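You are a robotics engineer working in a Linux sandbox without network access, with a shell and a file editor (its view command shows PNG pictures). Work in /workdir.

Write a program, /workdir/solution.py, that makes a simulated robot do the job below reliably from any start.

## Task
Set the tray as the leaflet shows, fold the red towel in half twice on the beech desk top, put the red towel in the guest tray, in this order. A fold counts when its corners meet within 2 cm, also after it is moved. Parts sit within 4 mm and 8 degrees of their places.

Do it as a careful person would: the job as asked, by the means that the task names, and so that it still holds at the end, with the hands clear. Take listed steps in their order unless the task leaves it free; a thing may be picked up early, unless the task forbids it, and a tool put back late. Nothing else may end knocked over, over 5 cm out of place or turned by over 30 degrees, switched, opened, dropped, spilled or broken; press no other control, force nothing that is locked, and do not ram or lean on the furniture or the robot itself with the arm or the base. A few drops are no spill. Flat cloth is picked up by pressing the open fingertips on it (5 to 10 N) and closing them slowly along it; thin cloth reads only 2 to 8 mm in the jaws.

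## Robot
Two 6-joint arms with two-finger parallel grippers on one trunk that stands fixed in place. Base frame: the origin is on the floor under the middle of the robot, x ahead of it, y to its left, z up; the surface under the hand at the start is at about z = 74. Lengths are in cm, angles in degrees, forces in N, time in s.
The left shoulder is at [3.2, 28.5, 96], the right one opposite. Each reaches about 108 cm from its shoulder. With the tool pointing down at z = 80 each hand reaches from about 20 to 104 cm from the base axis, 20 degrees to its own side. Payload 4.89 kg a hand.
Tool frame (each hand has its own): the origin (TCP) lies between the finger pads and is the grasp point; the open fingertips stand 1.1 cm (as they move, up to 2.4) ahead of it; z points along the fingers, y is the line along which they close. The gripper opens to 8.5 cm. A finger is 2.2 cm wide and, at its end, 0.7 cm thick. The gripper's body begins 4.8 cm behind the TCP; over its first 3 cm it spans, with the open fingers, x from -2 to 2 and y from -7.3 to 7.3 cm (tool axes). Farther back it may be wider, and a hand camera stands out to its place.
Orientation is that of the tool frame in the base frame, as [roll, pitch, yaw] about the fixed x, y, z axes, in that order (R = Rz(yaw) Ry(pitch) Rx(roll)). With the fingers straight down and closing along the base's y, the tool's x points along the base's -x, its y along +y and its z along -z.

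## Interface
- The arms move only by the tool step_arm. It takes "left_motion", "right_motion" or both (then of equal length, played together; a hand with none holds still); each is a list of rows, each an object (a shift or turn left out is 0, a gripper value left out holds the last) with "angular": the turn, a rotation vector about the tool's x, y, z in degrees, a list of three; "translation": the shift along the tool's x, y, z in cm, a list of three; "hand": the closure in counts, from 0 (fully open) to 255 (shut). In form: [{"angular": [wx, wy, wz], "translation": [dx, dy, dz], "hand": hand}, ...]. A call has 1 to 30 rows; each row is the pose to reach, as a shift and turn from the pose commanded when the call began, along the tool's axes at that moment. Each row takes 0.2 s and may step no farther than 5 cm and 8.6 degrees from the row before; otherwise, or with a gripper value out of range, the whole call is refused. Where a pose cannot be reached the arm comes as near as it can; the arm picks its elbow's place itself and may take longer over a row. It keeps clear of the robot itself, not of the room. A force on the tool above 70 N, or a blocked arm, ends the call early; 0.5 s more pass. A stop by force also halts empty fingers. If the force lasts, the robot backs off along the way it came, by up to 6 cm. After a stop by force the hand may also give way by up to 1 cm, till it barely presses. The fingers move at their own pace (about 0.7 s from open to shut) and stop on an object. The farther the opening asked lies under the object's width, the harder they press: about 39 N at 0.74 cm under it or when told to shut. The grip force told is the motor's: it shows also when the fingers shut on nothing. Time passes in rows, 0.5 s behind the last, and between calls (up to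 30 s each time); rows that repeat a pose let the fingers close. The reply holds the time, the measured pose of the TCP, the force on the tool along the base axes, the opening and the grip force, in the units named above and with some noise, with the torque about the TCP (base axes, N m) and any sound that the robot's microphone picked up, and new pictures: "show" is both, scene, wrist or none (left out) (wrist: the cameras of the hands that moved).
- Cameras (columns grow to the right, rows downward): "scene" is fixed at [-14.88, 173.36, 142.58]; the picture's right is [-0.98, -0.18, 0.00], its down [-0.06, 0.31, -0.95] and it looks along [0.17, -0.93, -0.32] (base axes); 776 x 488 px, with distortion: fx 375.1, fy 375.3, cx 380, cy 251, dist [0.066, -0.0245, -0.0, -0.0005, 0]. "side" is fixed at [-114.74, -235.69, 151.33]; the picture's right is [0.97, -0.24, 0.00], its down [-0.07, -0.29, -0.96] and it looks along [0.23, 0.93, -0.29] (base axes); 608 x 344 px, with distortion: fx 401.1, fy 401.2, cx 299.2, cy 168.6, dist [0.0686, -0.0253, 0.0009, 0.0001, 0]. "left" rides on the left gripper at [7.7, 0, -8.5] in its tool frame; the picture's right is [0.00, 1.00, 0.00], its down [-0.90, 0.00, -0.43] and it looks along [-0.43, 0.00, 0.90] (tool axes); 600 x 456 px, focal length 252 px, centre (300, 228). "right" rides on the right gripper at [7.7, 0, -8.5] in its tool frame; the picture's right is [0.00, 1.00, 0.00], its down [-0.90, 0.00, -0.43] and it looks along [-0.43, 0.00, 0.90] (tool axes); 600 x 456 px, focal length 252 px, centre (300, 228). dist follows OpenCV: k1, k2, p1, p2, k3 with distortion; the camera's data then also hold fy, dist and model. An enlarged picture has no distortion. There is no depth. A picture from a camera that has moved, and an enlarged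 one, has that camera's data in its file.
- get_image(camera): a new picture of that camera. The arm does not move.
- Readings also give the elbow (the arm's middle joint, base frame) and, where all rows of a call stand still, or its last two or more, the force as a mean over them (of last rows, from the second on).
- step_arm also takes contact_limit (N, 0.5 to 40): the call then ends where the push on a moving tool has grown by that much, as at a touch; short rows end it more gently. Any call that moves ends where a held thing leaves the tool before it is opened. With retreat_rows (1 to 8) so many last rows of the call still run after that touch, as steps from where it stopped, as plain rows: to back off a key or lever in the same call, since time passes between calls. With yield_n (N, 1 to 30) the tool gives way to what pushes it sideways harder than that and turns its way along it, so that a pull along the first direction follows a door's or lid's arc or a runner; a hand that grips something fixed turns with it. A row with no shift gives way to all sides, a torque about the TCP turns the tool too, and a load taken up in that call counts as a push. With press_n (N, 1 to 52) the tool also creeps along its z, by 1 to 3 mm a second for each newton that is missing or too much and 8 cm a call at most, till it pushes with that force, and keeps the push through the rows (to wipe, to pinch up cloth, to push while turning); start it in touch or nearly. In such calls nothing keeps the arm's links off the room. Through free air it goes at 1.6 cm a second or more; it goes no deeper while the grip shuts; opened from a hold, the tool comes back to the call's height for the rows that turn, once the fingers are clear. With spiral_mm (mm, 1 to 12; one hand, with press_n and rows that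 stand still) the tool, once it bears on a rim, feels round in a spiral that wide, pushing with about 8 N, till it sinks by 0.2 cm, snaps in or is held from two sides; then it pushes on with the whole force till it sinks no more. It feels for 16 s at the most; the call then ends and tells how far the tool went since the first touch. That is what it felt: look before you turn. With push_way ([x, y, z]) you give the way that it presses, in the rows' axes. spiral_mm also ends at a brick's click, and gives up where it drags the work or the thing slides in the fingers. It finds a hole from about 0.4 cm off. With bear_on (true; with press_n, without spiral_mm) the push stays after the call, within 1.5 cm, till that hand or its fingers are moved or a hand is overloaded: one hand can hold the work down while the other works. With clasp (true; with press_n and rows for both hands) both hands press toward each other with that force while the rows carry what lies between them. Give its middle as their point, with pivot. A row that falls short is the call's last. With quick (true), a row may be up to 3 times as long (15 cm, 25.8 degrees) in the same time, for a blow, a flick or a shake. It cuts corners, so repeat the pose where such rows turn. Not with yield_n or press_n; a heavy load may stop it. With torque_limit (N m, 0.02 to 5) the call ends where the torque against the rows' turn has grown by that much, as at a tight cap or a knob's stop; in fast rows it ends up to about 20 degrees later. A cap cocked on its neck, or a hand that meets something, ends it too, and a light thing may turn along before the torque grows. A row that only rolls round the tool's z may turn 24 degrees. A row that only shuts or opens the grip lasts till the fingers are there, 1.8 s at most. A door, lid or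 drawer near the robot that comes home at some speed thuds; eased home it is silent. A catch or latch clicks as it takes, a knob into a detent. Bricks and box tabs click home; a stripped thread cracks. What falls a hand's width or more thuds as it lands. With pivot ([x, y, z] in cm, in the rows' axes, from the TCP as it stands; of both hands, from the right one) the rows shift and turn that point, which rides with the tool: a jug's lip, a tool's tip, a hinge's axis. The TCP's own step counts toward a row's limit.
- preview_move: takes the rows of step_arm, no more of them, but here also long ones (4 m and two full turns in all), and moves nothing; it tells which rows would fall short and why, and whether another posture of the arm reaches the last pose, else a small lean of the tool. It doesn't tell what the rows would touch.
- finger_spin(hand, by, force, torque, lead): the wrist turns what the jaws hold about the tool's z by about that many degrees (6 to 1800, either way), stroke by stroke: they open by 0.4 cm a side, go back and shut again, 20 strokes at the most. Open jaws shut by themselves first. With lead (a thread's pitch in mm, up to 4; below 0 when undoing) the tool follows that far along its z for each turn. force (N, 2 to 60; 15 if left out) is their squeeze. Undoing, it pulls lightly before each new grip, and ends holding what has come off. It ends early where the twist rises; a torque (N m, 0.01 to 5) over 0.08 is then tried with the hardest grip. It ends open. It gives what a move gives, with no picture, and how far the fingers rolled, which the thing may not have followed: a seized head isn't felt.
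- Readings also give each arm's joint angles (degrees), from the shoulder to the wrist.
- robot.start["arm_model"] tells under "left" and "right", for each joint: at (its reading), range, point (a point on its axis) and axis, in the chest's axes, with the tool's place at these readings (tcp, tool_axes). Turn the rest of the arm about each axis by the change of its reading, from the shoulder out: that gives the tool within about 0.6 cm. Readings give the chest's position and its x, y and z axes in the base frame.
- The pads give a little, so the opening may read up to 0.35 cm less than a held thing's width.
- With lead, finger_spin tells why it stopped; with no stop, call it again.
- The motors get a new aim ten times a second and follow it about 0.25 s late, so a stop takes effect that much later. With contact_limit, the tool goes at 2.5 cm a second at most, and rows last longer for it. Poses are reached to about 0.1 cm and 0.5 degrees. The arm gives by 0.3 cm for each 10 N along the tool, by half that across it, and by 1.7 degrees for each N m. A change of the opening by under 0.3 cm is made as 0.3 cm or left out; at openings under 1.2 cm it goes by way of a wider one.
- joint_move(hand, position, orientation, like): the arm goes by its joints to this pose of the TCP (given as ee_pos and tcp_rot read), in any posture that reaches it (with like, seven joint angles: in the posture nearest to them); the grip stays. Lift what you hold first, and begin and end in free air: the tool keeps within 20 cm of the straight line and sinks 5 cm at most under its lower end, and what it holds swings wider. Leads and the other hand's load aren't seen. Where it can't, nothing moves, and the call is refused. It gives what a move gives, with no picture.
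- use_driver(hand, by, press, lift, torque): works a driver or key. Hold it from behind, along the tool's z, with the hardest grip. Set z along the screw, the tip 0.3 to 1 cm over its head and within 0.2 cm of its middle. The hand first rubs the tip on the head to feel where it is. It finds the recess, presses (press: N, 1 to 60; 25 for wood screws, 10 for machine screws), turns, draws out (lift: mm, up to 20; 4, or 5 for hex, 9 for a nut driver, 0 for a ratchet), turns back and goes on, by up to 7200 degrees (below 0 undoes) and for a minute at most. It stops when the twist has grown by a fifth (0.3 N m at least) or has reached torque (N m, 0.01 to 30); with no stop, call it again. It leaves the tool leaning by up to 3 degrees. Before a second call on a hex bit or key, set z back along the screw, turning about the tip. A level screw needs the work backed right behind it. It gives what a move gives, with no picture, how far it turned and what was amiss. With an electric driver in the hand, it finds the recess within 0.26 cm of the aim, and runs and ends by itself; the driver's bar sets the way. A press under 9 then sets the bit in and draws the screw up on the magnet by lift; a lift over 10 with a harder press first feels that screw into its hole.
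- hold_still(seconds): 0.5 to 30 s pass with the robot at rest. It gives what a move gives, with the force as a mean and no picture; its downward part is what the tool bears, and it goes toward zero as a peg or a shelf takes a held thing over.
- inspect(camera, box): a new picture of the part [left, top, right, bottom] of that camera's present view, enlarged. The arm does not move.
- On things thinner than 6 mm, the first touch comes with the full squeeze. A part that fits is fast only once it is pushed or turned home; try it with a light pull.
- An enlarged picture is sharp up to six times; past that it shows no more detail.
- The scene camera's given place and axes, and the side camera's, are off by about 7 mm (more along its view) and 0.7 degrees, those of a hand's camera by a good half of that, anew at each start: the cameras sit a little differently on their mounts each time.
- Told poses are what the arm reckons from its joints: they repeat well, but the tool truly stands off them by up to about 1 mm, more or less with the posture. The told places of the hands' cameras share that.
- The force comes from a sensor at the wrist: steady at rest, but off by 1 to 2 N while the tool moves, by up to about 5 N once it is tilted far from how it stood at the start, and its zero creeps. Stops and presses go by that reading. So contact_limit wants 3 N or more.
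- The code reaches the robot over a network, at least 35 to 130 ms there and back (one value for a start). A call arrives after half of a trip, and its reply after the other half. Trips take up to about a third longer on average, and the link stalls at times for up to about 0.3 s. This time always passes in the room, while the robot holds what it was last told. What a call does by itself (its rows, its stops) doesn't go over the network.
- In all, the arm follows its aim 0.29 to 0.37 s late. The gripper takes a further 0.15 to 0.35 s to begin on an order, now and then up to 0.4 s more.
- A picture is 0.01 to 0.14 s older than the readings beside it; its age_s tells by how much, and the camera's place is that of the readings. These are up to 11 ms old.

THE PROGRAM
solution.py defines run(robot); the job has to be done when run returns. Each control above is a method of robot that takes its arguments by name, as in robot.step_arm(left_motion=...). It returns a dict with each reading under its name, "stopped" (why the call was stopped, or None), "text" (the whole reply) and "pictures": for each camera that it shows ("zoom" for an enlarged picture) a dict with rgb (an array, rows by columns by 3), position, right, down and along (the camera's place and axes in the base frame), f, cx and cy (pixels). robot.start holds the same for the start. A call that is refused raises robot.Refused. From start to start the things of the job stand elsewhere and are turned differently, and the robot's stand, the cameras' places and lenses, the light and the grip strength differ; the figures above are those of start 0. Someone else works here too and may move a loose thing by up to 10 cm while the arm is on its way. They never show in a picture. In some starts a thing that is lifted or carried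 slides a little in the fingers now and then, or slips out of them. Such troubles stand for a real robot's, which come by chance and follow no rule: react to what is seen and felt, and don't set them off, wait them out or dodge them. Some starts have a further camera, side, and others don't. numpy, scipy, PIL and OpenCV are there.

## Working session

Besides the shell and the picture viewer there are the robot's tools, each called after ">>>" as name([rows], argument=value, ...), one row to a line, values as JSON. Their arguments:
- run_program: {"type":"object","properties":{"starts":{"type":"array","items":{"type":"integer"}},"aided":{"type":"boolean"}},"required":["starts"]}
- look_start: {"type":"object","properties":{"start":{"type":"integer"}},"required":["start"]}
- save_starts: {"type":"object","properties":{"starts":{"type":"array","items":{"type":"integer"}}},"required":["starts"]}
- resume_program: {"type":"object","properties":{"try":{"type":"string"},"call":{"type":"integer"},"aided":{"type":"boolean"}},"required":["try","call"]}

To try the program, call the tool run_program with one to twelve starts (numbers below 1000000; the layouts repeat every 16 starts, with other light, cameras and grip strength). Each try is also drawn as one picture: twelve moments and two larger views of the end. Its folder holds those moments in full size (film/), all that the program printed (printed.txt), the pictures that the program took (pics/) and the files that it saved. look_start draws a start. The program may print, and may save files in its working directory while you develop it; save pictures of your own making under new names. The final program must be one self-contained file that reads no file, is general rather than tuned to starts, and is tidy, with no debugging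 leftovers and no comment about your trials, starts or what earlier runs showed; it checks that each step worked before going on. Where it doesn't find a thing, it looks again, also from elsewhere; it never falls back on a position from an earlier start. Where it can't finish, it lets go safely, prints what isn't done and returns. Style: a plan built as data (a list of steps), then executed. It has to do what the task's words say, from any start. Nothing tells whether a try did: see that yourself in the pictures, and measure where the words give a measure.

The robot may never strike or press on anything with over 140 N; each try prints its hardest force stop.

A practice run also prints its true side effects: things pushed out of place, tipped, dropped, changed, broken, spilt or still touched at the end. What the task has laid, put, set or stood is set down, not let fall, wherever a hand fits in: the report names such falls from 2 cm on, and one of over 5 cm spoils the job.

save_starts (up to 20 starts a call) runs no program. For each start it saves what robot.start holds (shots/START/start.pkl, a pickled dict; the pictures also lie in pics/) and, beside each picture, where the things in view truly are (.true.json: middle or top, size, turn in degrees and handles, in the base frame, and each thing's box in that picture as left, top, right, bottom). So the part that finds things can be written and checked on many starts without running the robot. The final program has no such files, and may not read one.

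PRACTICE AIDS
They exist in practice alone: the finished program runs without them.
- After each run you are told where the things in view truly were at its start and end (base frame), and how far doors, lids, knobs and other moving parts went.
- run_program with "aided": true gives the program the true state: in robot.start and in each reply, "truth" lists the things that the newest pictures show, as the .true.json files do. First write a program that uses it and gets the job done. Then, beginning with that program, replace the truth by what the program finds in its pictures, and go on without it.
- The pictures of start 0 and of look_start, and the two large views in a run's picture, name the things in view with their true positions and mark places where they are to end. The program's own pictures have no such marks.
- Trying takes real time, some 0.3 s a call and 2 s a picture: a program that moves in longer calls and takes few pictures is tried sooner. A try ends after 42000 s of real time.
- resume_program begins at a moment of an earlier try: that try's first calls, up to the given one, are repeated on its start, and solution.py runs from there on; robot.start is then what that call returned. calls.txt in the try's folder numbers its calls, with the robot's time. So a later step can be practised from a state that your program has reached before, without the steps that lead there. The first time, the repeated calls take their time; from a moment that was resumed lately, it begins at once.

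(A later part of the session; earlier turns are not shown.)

```bash
cd /workdir && cat src/g_towel.py
```

```text
# ---------------------------------------------------------------- handling the towel

PINCH_FORCE = 7.0
UPRIGHT = np.zeros(2)
ROLL = {"left": -90.0, "right": 90.0}
OVERHANG = 2.6
LEAST_READING = {1: 0.06, 2: 0.18, 4: 0.35}  # of the jaws' opening, shut on so many layers


def other_hand(hand):
    return HANDS[1 - HANDS.index(hand)]


def work_centre(bench):
    """The middle of the free desk top beside the tray."""
    return np.array([bench.front + 17.0, max(bench.places[BIG_RING][1] + 41.0, 6.0)])


def fingertips(bench, hand):
    pose = bench.arms.pose(hand)
    return (pose[:3] + tip_length(0.0) * axes_of(pose)[:, 2])[:2]


def hand_at(bench, hand, xy, height, yaw):
    return bench.arms.reaching(hand, xy, bench.desk + height, yaw)


def hands_at(bench, grips, height, opening=0.0):
    """Poses for grips {hand: (place, yaw, lean)}.  A hand that stands close behind the other leans back from it."""
    poses, far = {}, None
    for hand in sorted(grips, key=lambda hand: -grips[hand][0][0]):
        xy, yaw, lean = grips[hand]
        if far:
            way = grips[far][0] - xy
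            needed = poses[far][4:] @ unit(way) + 15.0 - 1.5 * (np.linalg.norm(way) - 15.0)
            lean = lean + max(needed, 0.0) * ramp(unit(way)[0], 0.0, 0.5) * unit(way)
        poses[hand], far = bench.arms.reaching(hand, xy, bench.desk + height, yaw, opening, lean), hand
    return poses


def along_path(stations):
    return {hand: [poses[hand] for poses in stations] for hand in stations[0]}


def see_towel(bench, hand, xy, height=0.3):
    """Look down on the towel with one hand, the other out of the way; if need be from other places."""
    for hand, place in ((hand, xy), ("left", (75.0, 32.0)), ("right", (75.0, -32.0)), ("left", (64.0, 0.0))):
        for _ in range(2):
            above, other = bench.within_reach(hand, pose_at(place, bench.desk + 38.0)), other_hand(hand)
            bench.go_both({hand: [bench.raised(hand, 14.0), above], other: [bench.raised(other, 14.0), bench.parked(other)]},
                          opening=OPEN, show="wrist")
            bench.cloth = Cloth(bench, bench.shown(hand), height)
            snapshot(bench, hand, bench.cloth)
            if bench.cloth.is_whole():
                return bench.cloth
            if bench.cloth.share < 0.02:
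                break
            place = bench.cloth.points.mean(axis=0)
    raise Trouble("the towel is not to be seen")


def holds_cloth(bench, hand, layers=1):
    return LEAST_READING[layers] < bench.arms.opening(hand) < 1.8


def check_pinch(bench, hands):
    for hand in hands:
        if not holds_cloth(bench, hand):
            raise Trouble(f"the towel is not in the {hand} hand")


def bear(bench, hands, force, **options):
    """Press the fingertips down till they bear with about this force."""
    for _ in range(4):
        bench.arms.rest(hands, 4, press_n=force, **options)
        if min(bench.arms.force(hand)[2] for hand in hands) > 0.6 * force:
            return
    raise Trouble("the fingers do not bear on the towel")


def touch(bench, grips, opening, force=PINCH_FORCE, **options):
    """Press the open fingertips on the cloth, if it still lies as last seen.  Grips are {hand: (place, yaw, lean)}."""
    bench.go_both(along_path([hands_at(bench, grips, height, opening) for height in (12.0, 0.9)]), opening=opening, show="wrist")
    for hand, (xy, _, _) in grips.items():
        close = Cloth(bench, bench.shown(hand))
        changed = (close.mask != bench.cloth.mask)[close.seen & bench.cloth.seen & within(xy, 10.0)]
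        note('   touch', hand, np.round(xy, 1), 'changed %.2f' % np.mean(changed))
        if changed.sum() > 0.35 * len(changed):
            raise Trouble("the towel has been moved")
    bear(bench, list(grips), force, **options)


def pinch(bench, grips, opening):
    """Gather the cloth between the fingertips into a ridge, and raise it a little."""
    arms, hands = bench.arms, list(grips)
    touch(bench, grips, opening)
    if arms.grip(hands, *np.linspace(opening, 1.3, int(opening))[1:], 0.0, press_n=PINCH_FORCE):
        arms.grip(hands, 1.3, 0.0, press_n=PINCH_FORCE)
    carry(bench, {hand: [shifted(arms.pose(hand), z=3.0)] for hand in hands}, step=2.0)
    note('   pinched', [bench.arms.opening(hand) for hand in hands])


def corner_grip(corner, depth, yaw_near=0.0):
    """The grip across a corner, with the yaw nearest to the one given."""
    return corner.tip + depth * corner.inward, yaw_near + wrap(bearing(corner.inward) - yaw_near, 180.0), UPRIGHT


def carry(bench, paths, step=2.5):
    bench.go_both(paths, step=step, show="wrist")
    check_pinch(bench, paths)


def lift(bench, hands, height=9.0):
    """Raise the open hands.  The robot may stop once for each, where the cloth comes off its fingertips."""
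    paths = {hand: [bench.within_reach(hand, shifted(bench.arms.pose(hand), z=height))] for hand in hands}
    if all(bench.arms.move(paths, step=3.0) for _ in hands):
        bench.go_both(paths, step=3.0)


def let_go(bench, hands, opening=4.5):
    bench.arms.grip(hands, opening / 2, opening)
    lift(bench, hands)


def lay_on_desk(bench, hand):
    """Bring the towel that hangs from this hand over the free desk top, and lay it down there."""
    arms, centre = bench.arms, work_centre(bench)
    yaw = np.clip(arms.pose(hand)[3], -90.0, 90.0)
    way = ((centre, 40.0), (centre + 10.0 * SIDE[hand] * LEFT, 2.5))
    arms.move({hand: [bench.raised(hand, 30.0)] + [hand_at(bench, hand, xy, height, yaw) for xy, height in way]}, step=3.0)
    let_go(bench, [hand])


def level(bench, xy, height, way, lean=75.0, roll=90.0):
    """A pose with the fingers pointing nearly level along this way, one above the other."""
    return tip_pose(xy, bench.desk + height, 0.0, bearing(way) + roll, lean * way)


def opened(pose, opening):
    """The pose at which the lower fingertip stands where it does with the jaws shut at the pose given."""
    _, jaws, along = axes_of(pose).T
    shift = (tip_length(0.0) - tip_length(opening)) * along + np.sign(jaws[2]) * jaws * opening / 2
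    return shifted(pose, shift[:2], shift[2])


def pitched(bench, hand, xy, height, way, pitch, toward):
    """The pose of a hand that pointed level along a way, once the direction "toward" has dipped by this angle."""
    axes = swing(-pitch * toward) @ axes_of(level(bench, xy, 0.0, way, 90.0, ROLL[hand]))
    return pose_of(np.append(xy, bench.desk + height) - tip_length(0.0) * axes[:, 2], axes, ROLL[hand])


def clamp(bench, places, layers):
    """Take the layers that jut out over the desk's edge flat between the jaws.  Places are {hand: (place, way)}.  Returns where.

    The lower finger rises along the arc that lifts their drooping edge, and only then slides in under them.
    """
    arms = bench.arms

    def before_edge(xy, way, distance):
        return xy + way * (bench.front - distance - FINGER_WIDTH / 2 * abs(way[1]) - xy[0]) / way[0]

    def poses(distance, height, opening, lean=73.0):
        return {hand: opened(level(bench, before_edge(xy, way, distance), height, way, lean, ROLL[hand]), opening)
                for hand, (xy, way) in places.items()}

    bench.go_both(along_path([poses(7.0, 15.0, 5.5, 50.0), poses(5.5, -2.1, 5.5)]), opening=5.5)
    bench.go_both(along_path([poses(0.45, -2.1, 5.5)]), step=2.0, show="wrist")
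    bench.go_both(along_path([poses(distance, height, 5.5) for distance, height in ((0.5, -1.5), (1.0, -0.8), (1.25, 0.1))]), step=0.45, show="wrist")
    bench.go_both(along_path([poses(0.5, 0.1, 5.5)]), step=0.45, show="wrist")
    arms.grip_moving(poses(0.5, -0.1, 1.3), 5.5, 1.3)
    arms.grip(list(places), 1.3, 0.0, show="wrist")
    note('   clamped', [arms.opening(hand) for hand in places])
    if max(np.linalg.norm(arms.force(hand)) for hand in places) > 12.0:
        raise Trouble("the jaws have caught the desk")
    if not all(holds_cloth(bench, hand, layers) for hand in places):
        bench.farther = min(bench.farther + 0.7, 1.4)
        raise Trouble("the jaws did not close on all layers of the towel")
    bench.farther = 0.0
    return {hand: before_edge(*place, 0.5) for hand, place in places.items()}


def unclamp(bench, hands):
    """Open the jaws upward and draw the lower fingers level out from under the cloth."""
    poses = {hand: opened(bench.arms.pose(hand), 3.5) for hand in hands}
    bench.arms.grip_moving(poses, 0.9, 3.5, show="wrist")
    back = {hand: -unit(axes_of(pose)[:2, 2]) for hand, pose in poses.items()}
    bench.go_both({hand: [shifted(poses[hand], out * back[hand], z) for out, z in ((2.8, 0.0), (4.5, 2.5), (6.0, 11.0))] for hand in hands},
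                  step=1.5, show="wrist")


class Line:
    """The towel hanging between both hands, as from a clothes line."""

    def __init__(self, bench, leans=None):
        left, right = (fingertips(bench, hand) for hand in HANDS)
        self.bench, self.leans = bench, leans or dict.fromkeys(HANDS, UPRIGHT)
        self.middle, self.width, self.angle = (left + right) / 2, gap(left, right), 90.0 + wrap(bearing(left - right) - 90.0)
        self.twists = {hand: bench.arms.pose(hand)[3] - self.angle for hand in HANDS}
        self.height = 3.0

    def _poses(self, middle, height, angle):
        half = heading(angle) * self.width / 2
        return hands_at(self.bench, {hand: (middle + SIDE[hand] * half, angle + self.twists[hand], self.leans[hand]) for hand in HANDS}, height)

    def go(self, *way, angle=90.0):
        """Carry it through these places (its middle, its height), turned so that it runs at this angle toward the left hand."""
        states = [np.array([*self.middle, self.height, self.angle])]
        for middle, height in way:
            count = int(abs(angle - states[-1][3]) / 15.0) + 1
            states += list(np.linspace(states[-1], [*middle, height, angle], count + 1)[1:])
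        carry(self.bench, along_path([self._poses(state[:2], *state[2:]) for state in states[1:]]))
        (self.middle, self.height), self.angle = way[-1], angle

    def stretch(self, most):
        """Draw the hands apart till the cloth pulls, and keep a width that just holds it straight."""
        arms, more = self.bench.arms, heading(self.angle) * (most - self.width) / 2
        arms.move({hand: [shifted(arms.pose(hand), SIDE[hand] * more)] for hand in HANDS}, step=0.5, contact_limit=3.0)
        check_pinch(self.bench, HANDS)
        self.width = gap(*(fingertips(self.bench, hand) for hand in HANDS)) - 0.7
        note('   stretched to %.1f' % (self.width + 0.7))


# ---------------------------------------------------------------- spreading the towel

FLAT = np.array([TOWEL_SHORT, TOWEL_LONG])
CORNER_DEPTH = 2.6


def pick_corner(bench, hand):
    """The most pointed corner that has room for the hand and lies within its reach."""
    cloth = bench.cloth
    free = bare_wood([cloth.view], bench.desk) | ~cloth.seen | ndimage.binary_dilation(cloth.mask, disc(1.5))
    things = GRID[~ndimage.binary_closing(free, disc(1.0), border_value=1) & (GRID[..., 0] > bench.front + 3.0)]
    middle = cloth.points.mean(axis=0)

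    def cost(corner):
        xy, yaw, _ = corner_grip(corner, 3.0)
        room = np.linalg.norm(things - xy, axis=1).min(initial=10.0)
        reach = min(bench.arms.spare_reach(hand, tip_pose(xy, bench.desk, 0.0, yaw)), xy[0] - bench.front - 1.0)
        evenness = cloth.weave(xy, 5.0)[1]
        tried = bench.pinched is not None and gap(corner.tip, bench.pinched) < 8.0
        return corner.angle + 120.0 * tried - 3.0 * gap(corner.tip, middle) - 80.0 * evenness - 12.0 * room - 15.0 * min(reach, 2.0)

    farthest = cloth.points[np.argmax(np.linalg.norm(cloth.points - middle, axis=1))]
    return min(cloth.corners() or [cloth.corner_at(farthest)], key=cost)


def fetch(bench):
    """Bring the towel over from the right hand's side of the desk."""
    pinch(bench, {"right": (bench.cloth.points.mean(axis=0), 0.0, UPRIGHT)}, 5.0)
    bench.folded = False
    lay_on_desk(bench, "right")


def trail(bench):
    """Lift the towel by a corner with the left hand and draw it out lengthwise on the desk.

    A folded towel is pinched well inside its open corner: there only the uppermost layer comes along.
    """
    (x, y), cloth = work_centre(bench), bench.cloth
    corner = cloth.corner_at(cloth.near_corners()[1]) if bench.folded else pick_corner(bench, "left")
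    grip = corner_grip(corner, 6.5 if bench.folded else 2.8)
    pinch(bench, {"left": grip}, 4.8)
    bench.folded = False
    turned = -90.0 if heading(grip[1]) @ corner.inward > 0 else 90.0
    way = (((x - 2.0, y + 6.0), 45.0), ((x - 2.0, y - 24.0), 45.0), ((x - 1.0, y - 14.0), 39.0), ((x, y + 26.0), 2.5))
    carry(bench, {"left": [hand_at(bench, "left", bench.cloth.points.mean(axis=0), 26.0, grip[1])]
                  + [hand_at(bench, "left", place, height, turned) for place, height in way]}, step=3.3)


def lay_diagonal(bench):
    """Take the far end of the trailed towel too, and lay it down creased along its diagonal."""
    x, y = work_centre(bench)
    cloth = bench.cloth = Cloth(bench, bench.view_from("right", (x, y - 8.0), 36.0))
    snapshot(bench, "right", cloth)
    lengths = np.linalg.norm(cloth.points - fingertips(bench, "left"), axis=1)
    if lengths.max(initial=0.0) < 24.0:
        raise Trouble("the towel is still bunched up")
    pinch(bench, {"right": corner_grip(cloth.corner_at(cloth.points[np.argmax(lengths)], 6.0), 3.0, 90.0)}, 6.0)
    line = Line(bench)
    line.width, line.twists = line.width - 1.0, {"left": bench.arms.pose("left")[3] - 90.0, "right": 0.0}
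    line.go(((x, y), 12.0), ((x - 4.0, y), 27.0))
    line.stretch(44.0)
    comb(line, 5.0, 27.0, 1.2)
    bench.pinched = fingertips(bench, "left")
    let_go(bench, HANDS)


def comb(line, lower, reach, height):
    """Lay the hanging towel down away from the robot.  Its tail is drawn over the desk's edge, which leaves it flat."""
    (_, y), front = work_centre(line.bench), line.bench.front
    line.go(((front - 5.0, y), 28.0))
    line.go(((front - 3.0, y), 22.5 - lower), ((front + 12.0, y), 10.0 - lower / 2), ((front + reach, y), height))


def lay_flat(bench, corners):
    """Lift a long edge by its left and right corner till the towel hangs open, and lay it down with that edge leading."""
    (left, right), (x, y) = corners, work_centre(bench)
    normal = across(left.tip - right.tip)
    outward = np.sign(normal[0] * (normal @ (left.tip - bench.cloth.points.mean(axis=0))))
    yaws = {hand: 45.0 * SIDE[hand] * outward for hand in HANDS}
    pinch(bench, {hand: corner_grip(corner, CORNER_DEPTH, 0.8 * yaws[hand]) for hand, corner in zip(HANDS, corners)}, 2 * CORNER_DEPTH)
    line = Line(bench)
    line.width, line.twists = min(line.width, 31.0), {hand: yaws[hand] - 90.0 for hand in HANDS}
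    line.go(((x, y), 14.0), ((x - 8.0 * outward, y), 28.0))
    line.stretch(38.0)
    comb(line, 0.0, 27.0, 1.0)
    let_go(bench, HANDS, 2 * CORNER_DEPTH)


def lies_open(bench):
    """Whether the towel lies spread out with a straight long edge toward the robot."""
< truncated lines 315-368 >
...line.stretch(line.width + 5.0)
    comb(line, 0.0, 27.5, 0.4)
    arms.grip_moving({hand: shifted(arms.pose(hand), 1.25 * AHEAD, 0.2) for hand in HANDS}, 0.9, 2.5, show="wrist")
    bench.go_both({hand: [bench.within_reach(hand, shifted(arms.pose(hand), 2.2 * AHEAD, z)) for z in (0.0, 8.0)] for hand in HANDS}, step=1.5, show="wrist")
    see_towel(bench, "left", work_centre(bench), 0.2)


def sweep(bench, corner):
    """Skim outward over a corner with one finger, as with a spatula, which turns back a flap that lies on it."""
    hand = "left" if corner.tip[1] > bench.cloth.box.centre[1] else "right"
    roll, other = wrap(bearing(-corner.inward) + 90.0, 180.0) - bearing(-corner.inward), other_hand(hand)
    for lean in np.arange(42.0, 0.0, -4.0):
        above, *way = (opened(level(bench, corner.tip + depth * corner.inward, height, -corner.inward, lean, roll), 4.0)
                       for depth, height in ((7.5, 9.0), (7.0, 0.85), (0.0, 0.85), (-0.5, 3.0)))
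        if bench.arms.spare_reach(hand, above) > 1.5:
            break
    bench.go_both({hand: [bench.raised(hand, 14.0), above], other: [bench.raised(other, 14.0), bench.parked(other)]}, opening=4.0)
    bench.arms.move({hand: way}, step=1.2, show="wrist")
    lift(bench, [hand])


def flaps(bench, which=CORNERS):
    """The corners that are turned in.  Small flaps that outlast several turns of the towel are left."""
    return bench.cloth.turned_corners(0.7 if bench.turns < 3 else 1.3, which)


def open_flaps(bench, which=CORNERS):
    corners = flaps(bench, which)
    for corner in corners:
        sweep(bench, corner)
    if corners:
        see_towel(bench, "left", bench.cloth.box.centre, 0.2)


def lies_flat(bench):
    note('   flat? share %.2f' % bench.cloth.share, bench.cloth.box.size.round(1))
    return lies_open(bench) and np.abs(bench.cloth.box.size - FLAT).max() < 1.5 and not flaps(bench)


def smooth_towel(bench):
    """Turn the towel over, and brush its corners open, till none is turned in any more."""
    open_flaps(bench, CORNERS[:2])
    for _ in range(4):
        turn_over(bench)
        bench.turns += 1
        if lies_open(bench):
            open_flaps(bench)
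        if lies_flat(bench) or not lies_open(bench):
            return


# ---------------------------------------------------------------- folding the towel

HALVED = np.array([TOWEL_SHORT, 19.5])
QUARTERED = np.array([13.5, 19.6])
COMPARTMENT = np.array([24.4, 19.8])
JUT = 2.45  # how far several layers are to jut out over the desk's edge


def crease_ends(cloth, inset):
    """The near and the far end of the line that halves the towel between its left and its right edge."""
    away, left = cloth.box.axes
    ends = []
    for side in (-1.0, 1.0):
        middle = cloth.beside(1, side, 1.5, 4.5).mean()
        ends.append(middle * left + (cloth.span(side * away, left, middle - 2.5, middle + 2.5)[1] - inset) * side * away)
    return ends


def mismatch(bench, line):
    """How far the left half's corners would miss the right half's, at the near and the far end of the raised middle line.

    Each row tells how much farther from the robot the left one lies, and how much farther from that line.
    """
    away, left = heading(line.angle), heading(line.angle + 90.0)
    misses = []
    for hand in reversed(HANDS):
        grip, outward, view, corners = fingertips(bench, hand), SIDE[hand] * away, bench.shown(hand), []
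        for aside in (left, -left):
            half = Cloth(bench, view, 0.15, (GRID - grip) @ aside > 5.0)
            side = half.span(aside, outward, grip @ outward - 5.0, grip @ outward - 1.0)[1]
            corners.append((SIDE[hand] * half.span(outward, aside, side - 4.5, side - 1.5)[1], side - grip @ aside))
        misses.append(np.subtract(*corners))
    note('   mismatch', np.round(misses, 2).tolist())
    return np.array(misses)


def raise_middle(bench):
    """Pinch the towel at both ends of its middle line, and raise that line with both halves still lying on the desk."""
    near, far = crease_ends(bench.cloth, 1.6)
    yaw = bearing(far - near)
    pinch(bench, {"left": (far, yaw, UPRIGHT), "right": (near, yaw, UPRIGHT)}, 5.0)
    line = Line(bench)
    line.go((line.middle, 6.0), angle=line.angle)
    return line


def draw_flat(bench, line):
    """Let go of the raised middle line, press on the towel beside its left and right edge, and draw it flat again."""
    line.go((line.middle, 1.0), angle=line.angle)
    let_go(bench, HANDS, 4.0)
    box = see_towel(bench, "left", line.middle, 0.2).box
    touch(bench, {hand: (box.corner((0.0, SIDE[hand]), 3.5), box.skew + ROLL[hand], UPRIGHT) for hand in HANDS}, 7.5)
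    more = box.axes[1] * (TOWEL_LONG + 0.6 - box.size[1]) / 2
    bench.arms.move({hand: [shifted(bench.arms.pose(hand), SIDE[hand] * more)] for hand in HANDS}, step=0.7, press_n=6.0)
    lift(bench, HANDS)
    see_towel(bench, "left", line.middle, 0.2)
    if not lies_flat(bench):
        raise Trouble("the towel does not lie flat any more")


def fold_once(bench):
    """Lift the towel by its middle line, so that its halves hang side by side, and lay it down toward the left.

    Its near end is drawn out over the desk's edge, where the jaws can get under it.
    """
    middle = bench.cloth.box.centre @ bench.cloth.box.axes[0]
    bench.stripe = bench.cloth.stripe_near(middle, bench.cloth.box.axes[0], bench.cloth.mask) - middle
    for tries in itertools.count(1):
        line = raise_middle(bench)
        misses = mismatch(bench, line)
        if np.linalg.norm(misses, axis=1).max() < 0.9 + 0.1 * tries and not force_redo(tries):
            break
        draw_flat(bench, line)
        if tries == 3:
            raise Trouble("the towel's halves do not come out even")
    bench.offset = misses[:, 0].mean()
    line.width -= 0.3
    line.go((line.middle, TOWEL_LONG / 2), angle=line.angle)
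    line.stretch(line.width + 4.0)
    end = np.array([bench.front - JUT + TOWEL_SHORT / 2, work_centre(bench)[1] + 9.0])
    line.go((end + (3.5, -27.0), 21.0), angle=0.0)
    way = (((3.5, -25.0), 18.5), ((3.5, -13.0), 10.5), ((3.5, -8.0), 4.5), ((-0.3, -3.0), 1.5), ((0.0, 0.0), 0.7))
    line.go(*((end + offset, height) for offset, height in way), angle=0.0)
    let_go(bench, HANDS, 4.0)
    bench.folded = True
    see_towel(bench, "right", end - 9.0 * LEFT, 0.4)


def lies_folded(cloth, size, slack):
    """Whether an even layer lies uppermost, and the outline is this large along each of its edges."""
    sizes = np.array([[np.ptp(cloth.beside(axis, side)) for axis in (0, 1)] for side in (1.0, -1.0)])
    note('   folded? share %.3f' % cloth.share, cloth.box.centre.round(1), cloth.box.size.round(1), round(cloth.box.skew, 1), sizes.T.ravel().round(1), 'even %.2f' % cloth.weave(cloth.box.centre, 25.0)[1])
    return np.abs(sizes - size).max() < slack and cloth.weave(cloth.box.centre, 25.0)[1] > 0.43


def is_halved(bench):
    return lies_folded(bench.cloth, HALVED, 1.5)


def slide(bench, xy, crest, shift, turn, height):
    """Press on the crest of a crease, which ties the layers together, and slide and turn the towel by it.

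    The cloth gives a little before it follows, so the hand goes that much farther.
    """
    note('   slide', xy.round(1), np.round(shift, 1), round(turn, 1))
    centre = turned(bench.cloth.box.centre, xy, turn) + shift
    touch(bench, {"right": (xy, wrap(bearing(crest) + 45.0, 180.0) + 45.0, UPRIGHT)}, 7.5)
    pose = bench.arms.pose("right")
    bench.go("right", pose_at(pose[:2] + shift + 0.6 * unit(shift), pose[2], pose[3] + turn + 5.0 * np.sign(turn), pose[4:]), step=0.8, press_n=6.0)
    see_towel(bench, "right", centre, height)


def near_end(bench):
    """The left and the right corner of the halved towel's near end.  That end droops, so it is reckoned from the stripes."""
    cloth, corners = bench.cloth, {}
    (away, left), ahead = cloth.box.axes, GRID[..., 0] - bench.front
    for hand, edge in zip(HANDS, cloth.beside(1, -1.0, 3.0, 7.0)[::-1]):
        region = (np.abs(GRID @ left - edge) < 5.0) & (ahead > 0.0) & (ahead < 14.0)
        middle = cloth.stripe_near(cloth.beside(0, SIDE[hand], 2.0, 6.0)[1] - TOWEL_SHORT / 2 + bench.stripe, away, region) - bench.stripe
        corners[hand] = (middle - TOWEL_SHORT / 2) * away + edge * left
    return corners


def jut_end(bench):
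    """See to it that the halved towel's near end juts out as far as the jaws need.  Returns its corners."""
    for slides in itertools.count():
        corners, box = near_end(bench), bench.cloth.box
        missing = np.array([corners["left"][0], corners["right"][0] + bench.offset / 2]) - bench.front + JUT + bench.farther
        note('   overhang', (JUT + bench.farther - missing).round(2))
        if -0.7 < missing.min() and missing.max() < 0.6:
            return corners
        if slides == 3:
            raise Trouble("the towel's end does not jut out over the desk's edge")
        turn = np.degrees((missing[0] - missing[1]) / HALVED[1]) * (np.ptp(missing) > 0.7)
        slide(bench, box.corner((1.0, 1.0), (13.0, 2.0)), box.axes[0], -(missing[0] if turn else missing.mean()) * AHEAD, turn, 0.4)


def seen_tail(bench, hand, guess):
    """Where the corner of the towel's tail lies on this hand's side, as its camera shows it from above the fold."""
    cloth, ahead = Cloth(bench, bench.shown(hand), 0.4), GRID[..., 0] - bench.front
    edge = SIDE[hand] * cloth.span(SIDE[hand] * LEFT, AHEAD, bench.front, bench.front + 3.0)[1]
    region = (np.abs(GRID[..., 1] - edge) < 4.5) & (ahead > 0.0) & (ahead < 8.5)
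    middle = cloth.stripe_near(guess[0] + TOWEL_SHORT / 2 - bench.stripe, AHEAD, region) + bench.stripe
    return np.array([middle - TOWEL_SHORT / 2, edge])


def fold_twice(bench):
    """Take the near end in the jaws, let the far end swing under and out over the desk's edge, and lay the near end on it."""
    corners = jut_end(bench)
    away, left = bench.cloth.box.axes
    grips = clamp(bench, {hand: (corners[hand] - inset * SIDE[hand] * left, away) for hand, inset in zip(HANDS, (2.2, 1.6))}, 2)
    holds = {hand: bench.cloth.box.axes @ (grips[hand] - corners[hand]) for hand in HANDS}
    half = (corners["left"] - corners["right"]) @ left / 2 - 0.1
    ends = {hand: np.array([bench.front - JUT, work_centre(bench)[1] - 3.0 + SIDE[hand] * half]) for hand in HANDS}

    def station(out, height, pitch, slope):
        """The corners so far out from where they are to lie and so high, the cloth leaving them at this slope under the way ahead."""
        return {hand: pitched(bench, hand, ends[hand] + (out + depth * heading(slope)[0], aside), height - depth * heading(slope)[1], AHEAD, pitch, AHEAD)
                for hand, (depth, aside) in holds.items()}

    def go(*stations, step=2.5):
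        carry(bench, along_path([station(*state) for state in stations]), step=step)

    carry(bench, {hand: [pitched(bench, hand, grips[hand] + out * away, height, away, pitch, away)
                         for out, height, pitch in ((1.5, 5.0, 25.0), (6.0, 15.0, 50.0))] for hand in HANDS})
    drawn = TOWEL_SHORT - 0.8
    for _ in range(3):
        go((8.0, 30.5, 80.0, 90.0), (-2.5, 30.5, 80.0, 90.0))
        go((0.0, 24.5, 80.0, 90.0), (16.0, 11.5, 80.0, 143.0), (drawn, 1.5, 90.0, 180.0))
        go((22.5, 7.5, 88.0, 135.0), (13.5, 11.0, 80.0, 90.0))
        tails = {hand: seen_tail(bench, hand, ends[hand]) for hand in HANDS}
        missing = tails["right"][0] - ends["right"][0]
        note('   tails', [(tails[hand] - ends[hand]).round(2) for hand in HANDS])
        if abs(missing) < 0.6:
            break
        drawn -= missing
    ends = {hand: np.array([tails[hand][0], ends[hand][1] + tails["right"][1] - ends["right"][1]]) for hand in HANDS}
    go((5.0, 7.5, 60.0, 45.0), (1.5, 2.8, 45.0, 0.0), (0.0, 1.3, 45.0, 0.0), step=1.5)
    unclamp(bench, HANDS)
    see_towel(bench, "right", ends["right"] + (7.0, 8.0), 0.8)


def is_quartered(bench):
    return lies_folded(bench.cloth, QUARTERED, 1.7)


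# ---------------------------------------------------------------- laying the towel in the tray

SLANT = 20.0  # how far the jaws point to the left as they take the stacked corners


def find_tray(bench):
    """The middle of the tray's towel compartment, as the last view of the towel shows it."""
    view, grid = bench.cloth.view, plane(WORK_X, WORK_Y, bench.desk + 1.8)
    guess = bench.rings() - 18.1 * AHEAD
    dark = np.where(view.sees(grid), 1.0 - sample(view.colour("wood"), view.project(grid)), 0.5).astype(np.float32)
    x, y = np.meshgrid(np.arange(-60, 61) * CELL, np.arange(-60, 61) * CELL, indexing="ij")
    outside = np.maximum(-x - 12.85, np.abs(y) - 10.5)
    kernel = np.where((np.abs(outside) < 1.3) & (x < 10.0), -np.sign(outside), 0.0)
    score = cv2.filter2D(dark, -1, (kernel / np.sum(kernel > 0)).astype(np.float32)) * within(guess, 12.0)
    centre = GRID[np.unravel_index(np.argmax(score), score.shape)]
    note('   tray', centre, 'guess', guess.round(1), 'score %.2f' % score.max())
    if score.max() < 0.5:
        bench.cloth.view = bench.view_from("right", guess, 38.0)
        return None
    for shape in RINGS + PARTS:
        bench.places[shape] = bench.places[shape] + np.append(centre - guess, 0.0)
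    return centre


def see_tray(bench):
    for _ in range(2):
        centre = find_tray(bench)
        if centre is not None:
            return centre
    raise Trouble("the tray is not to be seen")


def stow_towel(bench):
    """Take all four corners in the jaws, so that they stay together, and lay the towel down lengthwise in the tray."""
    box, tray = bench.cloth.box, see_tray(bench)
    stack = np.array([bench.front - 0.9, bench.cloth.near_corners()[1][1] + 1.8])
    start = clamp(bench, {"right": (stack, heading(box.skew + SLANT))}, 4)["right"]
    lever = box.axes @ (box.corner((1.0, -1.0), QUARTERED * (0.5, 0.5)) - start)
    end = tray + across(lever) - 1.8 * LEFT
    hang = unit(lever) @ (lever + QUARTERED / 2) + 0.5

    def pose(xy, out, height, pitch, turn):
        toward = heading(bearing(lever) + turn)
        return bench.within_reach("right", pitched(bench, "right", xy + out * toward, height, heading(SLANT + turn), pitch, toward))

    rise = ((1.5, 5.0, 25.0), (6.0, 13.0, 45.0), (9.0, hang + 3.0, 70.0))
    descent = ((hang - 1.0, hang + 0.5, 70.0), (hang - 7.5, hang - 5.0, 64.0), (8.0, 10.5, 56.0), (3.0, 4.8, 50.0), (0.0, 1.8, 50.0))
    carry(bench, {"right": [pose(start, *state, box.skew) for state in rise] + [pose(end, hang - 1.0, hang + 3.5, 70.0, -90.0)]})
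    carry(bench, {"right": [pose(end, *state, -90.0) for state in descent]}, step=2.0)
    unclamp(bench, ["right"])
    see_towel(bench, "right", tray, 1.3)


def is_stowed(bench):
    reach = np.abs(bench.cloth.points - see_tray(bench)).max(axis=0)
    note('   stowed?', reach)
    return lies_folded(bench.cloth, QUARTERED[::-1], 4.5) and np.all(reach < COMPARTMENT / 2 + 0.8)
```

```bash
cd /workdir && sed -n 310,372p src/g_towel.py && cat src/h_plan.py && cat build.py && cat dev/e_all.py
```

```text
    let_go(bench, HANDS, 2 * CORNER_DEPTH)


def lies_open(bench):
    """Whether the towel lies spread out with a straight long edge toward the robot."""
    cloth = bench.cloth
    if cloth.share < 0.62:
        return False
    left, right = cloth.near_corners()
    middle, along = (left + right) / 2, unit(left - right)
    bow = cloth.span(-across(along), along, middle @ along - 6.0, middle @ along + 6.0)[0] + middle @ across(along)
    ahead, aside = middle - (bench.front, work_centre(bench)[1])
    note('   open? share %.2f' % cloth.share, left.round(1), right.round(1), 'length %.1f bow %.1f' % (gap(left, right), bow), round(cloth.box.skew, 1))
    return (abs(gap(left, right) - TOWEL_LONG) < 2.5 and abs(bow) < 3.0 and abs(bearing(along) - 90.0) < 15.0
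            and abs(cloth.box.skew) < 15.0 and -3.0 < ahead < 14.0 and abs(aside) < 12.0)


def spread_towel(bench):
    """Open the towel out, each time from the edge that lies best."""
    lays = 0
    see_towel(bench, "left", bench.cloth.box.centre if bench.cloth else work_centre(bench) + 18.0 * LEFT)
    for _ in range(7):
        if lies_open(bench):
            return
        corners = lays < 2 and not bench.folded and bench.cloth.free_edge()
        lays = lays + 1 if corners else 0
        if corners:
            lay_flat(bench, corners)
        elif bench.cloth.box.centre[1] < work_centre(bench)[1] - 18.0:
            fetch(bench)
        else:
            trail(bench)
            lay_diagonal(bench)
        see_towel(bench, "left", work_centre(bench), 0.2)


def jut_edge(bench):
    """Press on the towel behind its near corners and push these out over the desk's edge.  Returns where they are then."""
    corners = dict(zip(HANDS, bench.cloth.near_corners()))
    edge = corners["left"] - corners["right"]
    yaw, half = bearing(edge) - 90.0, np.linalg.norm(edge) / 2 + 0.1
    ends = {hand: np.array([bench.front - OVERHANG - bench.farther, work_centre(bench)[1] + SIDE[hand] * half]) for hand in HANDS}
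    inset = {hand: np.array([4.7 + bench.farther, -3.4 * SIDE[hand]]) for hand in HANDS}
    touch(bench, {hand: (turned(corners[hand] + inset[hand], corners[hand], yaw), yaw, UPRIGHT) for hand in HANDS}, 4.0)
    bench.go_both({hand: [pose_at(ends[hand] + inset[hand], bench.arms.pose(hand)[2])] for hand in HANDS}, step=1.0, press_n=6.0, show="wrist")
    lift(bench, HANDS)
    return ends


def turn_over(bench):
    """Take the near corners flat in the jaws, which leaves no crease in them, and lay the towel down by them."""
    arms, ways = bench.arms, {hand: heading(18.0 * SIDE[hand]) for hand in HANDS}
    grips = clamp(bench, {hand: (corner - 1.6 * SIDE[hand] * LEFT, ways[hand]) for hand, corner in jut_edge(bench).items()}, 1)
    rise = ((1.5, 5.0, 25.0), (6.0, 15.0, 50.0), (8.0, 28.0, 80.0))
    carry(bench, {hand: [pitched(bench, hand, grips[hand] + out * AHEAD, height, ways[hand], pitch, AHEAD) for out, height, pitch in rise]
                  for hand in HANDS})
    line = Line(bench, {hand: arms.pose(hand)[4:] for hand in HANDS})
    line.height, line.width = 28.0, line.width - 0.5
    line.stretch(line.width + 5.0)
    comb(line, 0.0, 27.5, 0.4)
    arms.grip_moving({hand: shifted(arms.pose(hand), 1.25 * AHEAD, 0.2) for hand in HANDS}, 0.9, 2.5, show="wrist")
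    bench.go_both({hand: [bench.within_reach(hand, shifted(arms.pose(hand), 2.2 * AHEAD, z)) for z in (0.0, 8.0)] for hand in HANDS}, step=1.5, show="wrist")
    see_towel(bench, "left", work_centre(bench), 0.2)


# ---------------------------------------------------------------- the plan

@dataclass(frozen=True)
class Step:
    """One step of the job.  A step on the towel has a test that tells from the last look at it whether its result holds."""

    name: str
    action: Callable
    holds: Optional[Callable] = None


LEAFLET = (Seat(CUP, BIG_RING, 0.0), Seat(STRAINER, CUP, 3.2), Seat(LID, STRAINER, 4.3), Seat(POT, SMALL_RING, 0.0, -45.0))

PLAN = [
    Step("find the tea things", survey),
    *(Step(f"set the {seat.part.name} in the {seat.base.name}", partial(set_part, seat=seat)) for seat in LEAFLET),
    Step("spread the towel out", spread_towel, lies_open),
    Step("smooth its corners", smooth_towel, lies_flat),
    Step("fold it in half", fold_once, is_halved),
    Step("fold it in half again", fold_twice, is_quartered),
    Step("lay it in the tray", stow_towel, is_stowed),
]
SETBACKS = 8


def free_hands(bench):
    """Set down what the hands hold, and take them clear."""
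    arms = bench.arms
    if arms.holds_part("right"):
        let_down(bench)
    aloft = [hand for hand in HANDS if holds_cloth(bench, hand) and arms.pose(hand)[2] > bench.desk + 7.0][:1]
    for hand in reversed(HANDS):
        if hand not in aloft:
            arms.grip([hand], max(arms.opening(hand), 5.0))
            along = axes_of(arms.pose(hand))[:, 2]
            back = bench.within_reach(hand, shifted(arms.pose(hand), -5.0 * along[:2], -5.0 * along[2]))
            high = bench.within_reach(hand, shifted(back, z=max(bench.desk + 18.0 - back[2], 0.0)))
            arms.move({hand: [back, high, bench.parked(hand)]}, step=3.5)
    for hand in aloft:
        lay_on_desk(bench, hand)


def step_to_repeat(bench, index):
    """After a setback: the last step up to this one that can start from the towel as it now lies."""
    if PLAN[index - 1].holds and PLAN[index].holds:
        see_towel(bench, "right", bench.cloth.box.centre, 0.5)
        while PLAN[index - 1].holds and not PLAN[index - 1].holds(bench):
            index -= 1
    return index


def run(robot):
    bench, index, setbacks, shaken = Bench(robot), 0, 0, False
    while index < len(PLAN) and setbacks <= SETBACKS:
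        try:
            if shaken:
                free_hands(bench)
                index, shaken = step_to_repeat(bench, index), False
            step = PLAN[index]
            note('STEP', step.name)
            step.action(bench)
            if step.holds and not step.holds(bench):
                raise Trouble("the towel does not lie as it should")
            dump(bench)
            index += 1
        except (Trouble, robot.Refused) as trouble:
            print(f"setback in '{PLAN[index].name}': {trouble}")
            note('SETBACK', trouble)
            setbacks, shaken = setbacks + 1, True
    if index < len(PLAN):
        print("not done:", "; ".join(step.name for step in PLAN[index:]))
        free_hands(bench)
"""usage: build.py [experiment file]: joins src/*.py (plus dev/debug.py and the experiment) into solution.py"""
import sys,glob
code=''.join(open(f).read() for f in sorted(glob.glob('/workdir/src/*.py')))
open('/workdir/dev/lib.py','w').write(code)
if len(sys.argv)>1:
    code+='\n\n'+open('/workdir/dev/debug.py').read()+'\n\n'+open('/workdir/dev/common.py').read()+'\n\n'+open(sys.argv[1]).read()
compile(code,'solution.py','exec')
open('/workdir/solution.py','w').write(code)
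SETBACKS=3
_run=run
_spread=spread_towel
class Enough(Exception): pass
def spread_once(bench):
    if (bench.folded or getattr(bench,'nspread',0)>2) and not REDO: raise Enough()
    bench.nspread=getattr(bench,'nspread',0)+1
    _spread(bench)
REDO=False
PLAN=[Step(s.name,spread_once,s.holds) if s.action is _spread else s for s in PLAN]
def scene_zoom(bench,xyz,half=22.0):
    try:
        p=Spy.me.start['pictures']['scene']; A=np.array([p['right'],p['down'],p['along']]); l=A@(np.array(xyz)-p['position'])
        c=np.array([p['cx'],p['cy']])+p['f']*l[:2]/l[2]; h=np.array([1.4,1.0])*half*p['f']/l[2]
        bench.robot.inspect(camera='scene',box=[int(x) for x in (*(c-h),*(c+h))])
    except Exception as e: note('zoom',repr(e))
_carry=carry
def carry(bench,paths,**k):
    _carry(bench,paths,**k)
    if bench.folded:
        p=bench.arms.pose('right'); scene_zoom(bench,(p[0],p[1],(p[2]+bench.desk)/2),max(16.0,(p[2]-bench.desk)/2+8))
_turn=turn_over
def turn_over(bench):
    bench.nturn=getattr(bench,'nturn',0)+1
    if bench.nturn>5: raise Enough()
    _turn(bench)
def run(robot):
    try: _run(Spy(robot))
    except Enough: print('stopped instead of spreading again')
def force_redo(tries):
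    return tries==1 and int(abs(Spy.me.start['left_ee_pos'][0]*100+Spy.me.start['right_ee_pos'][1]*100))%2==1
```

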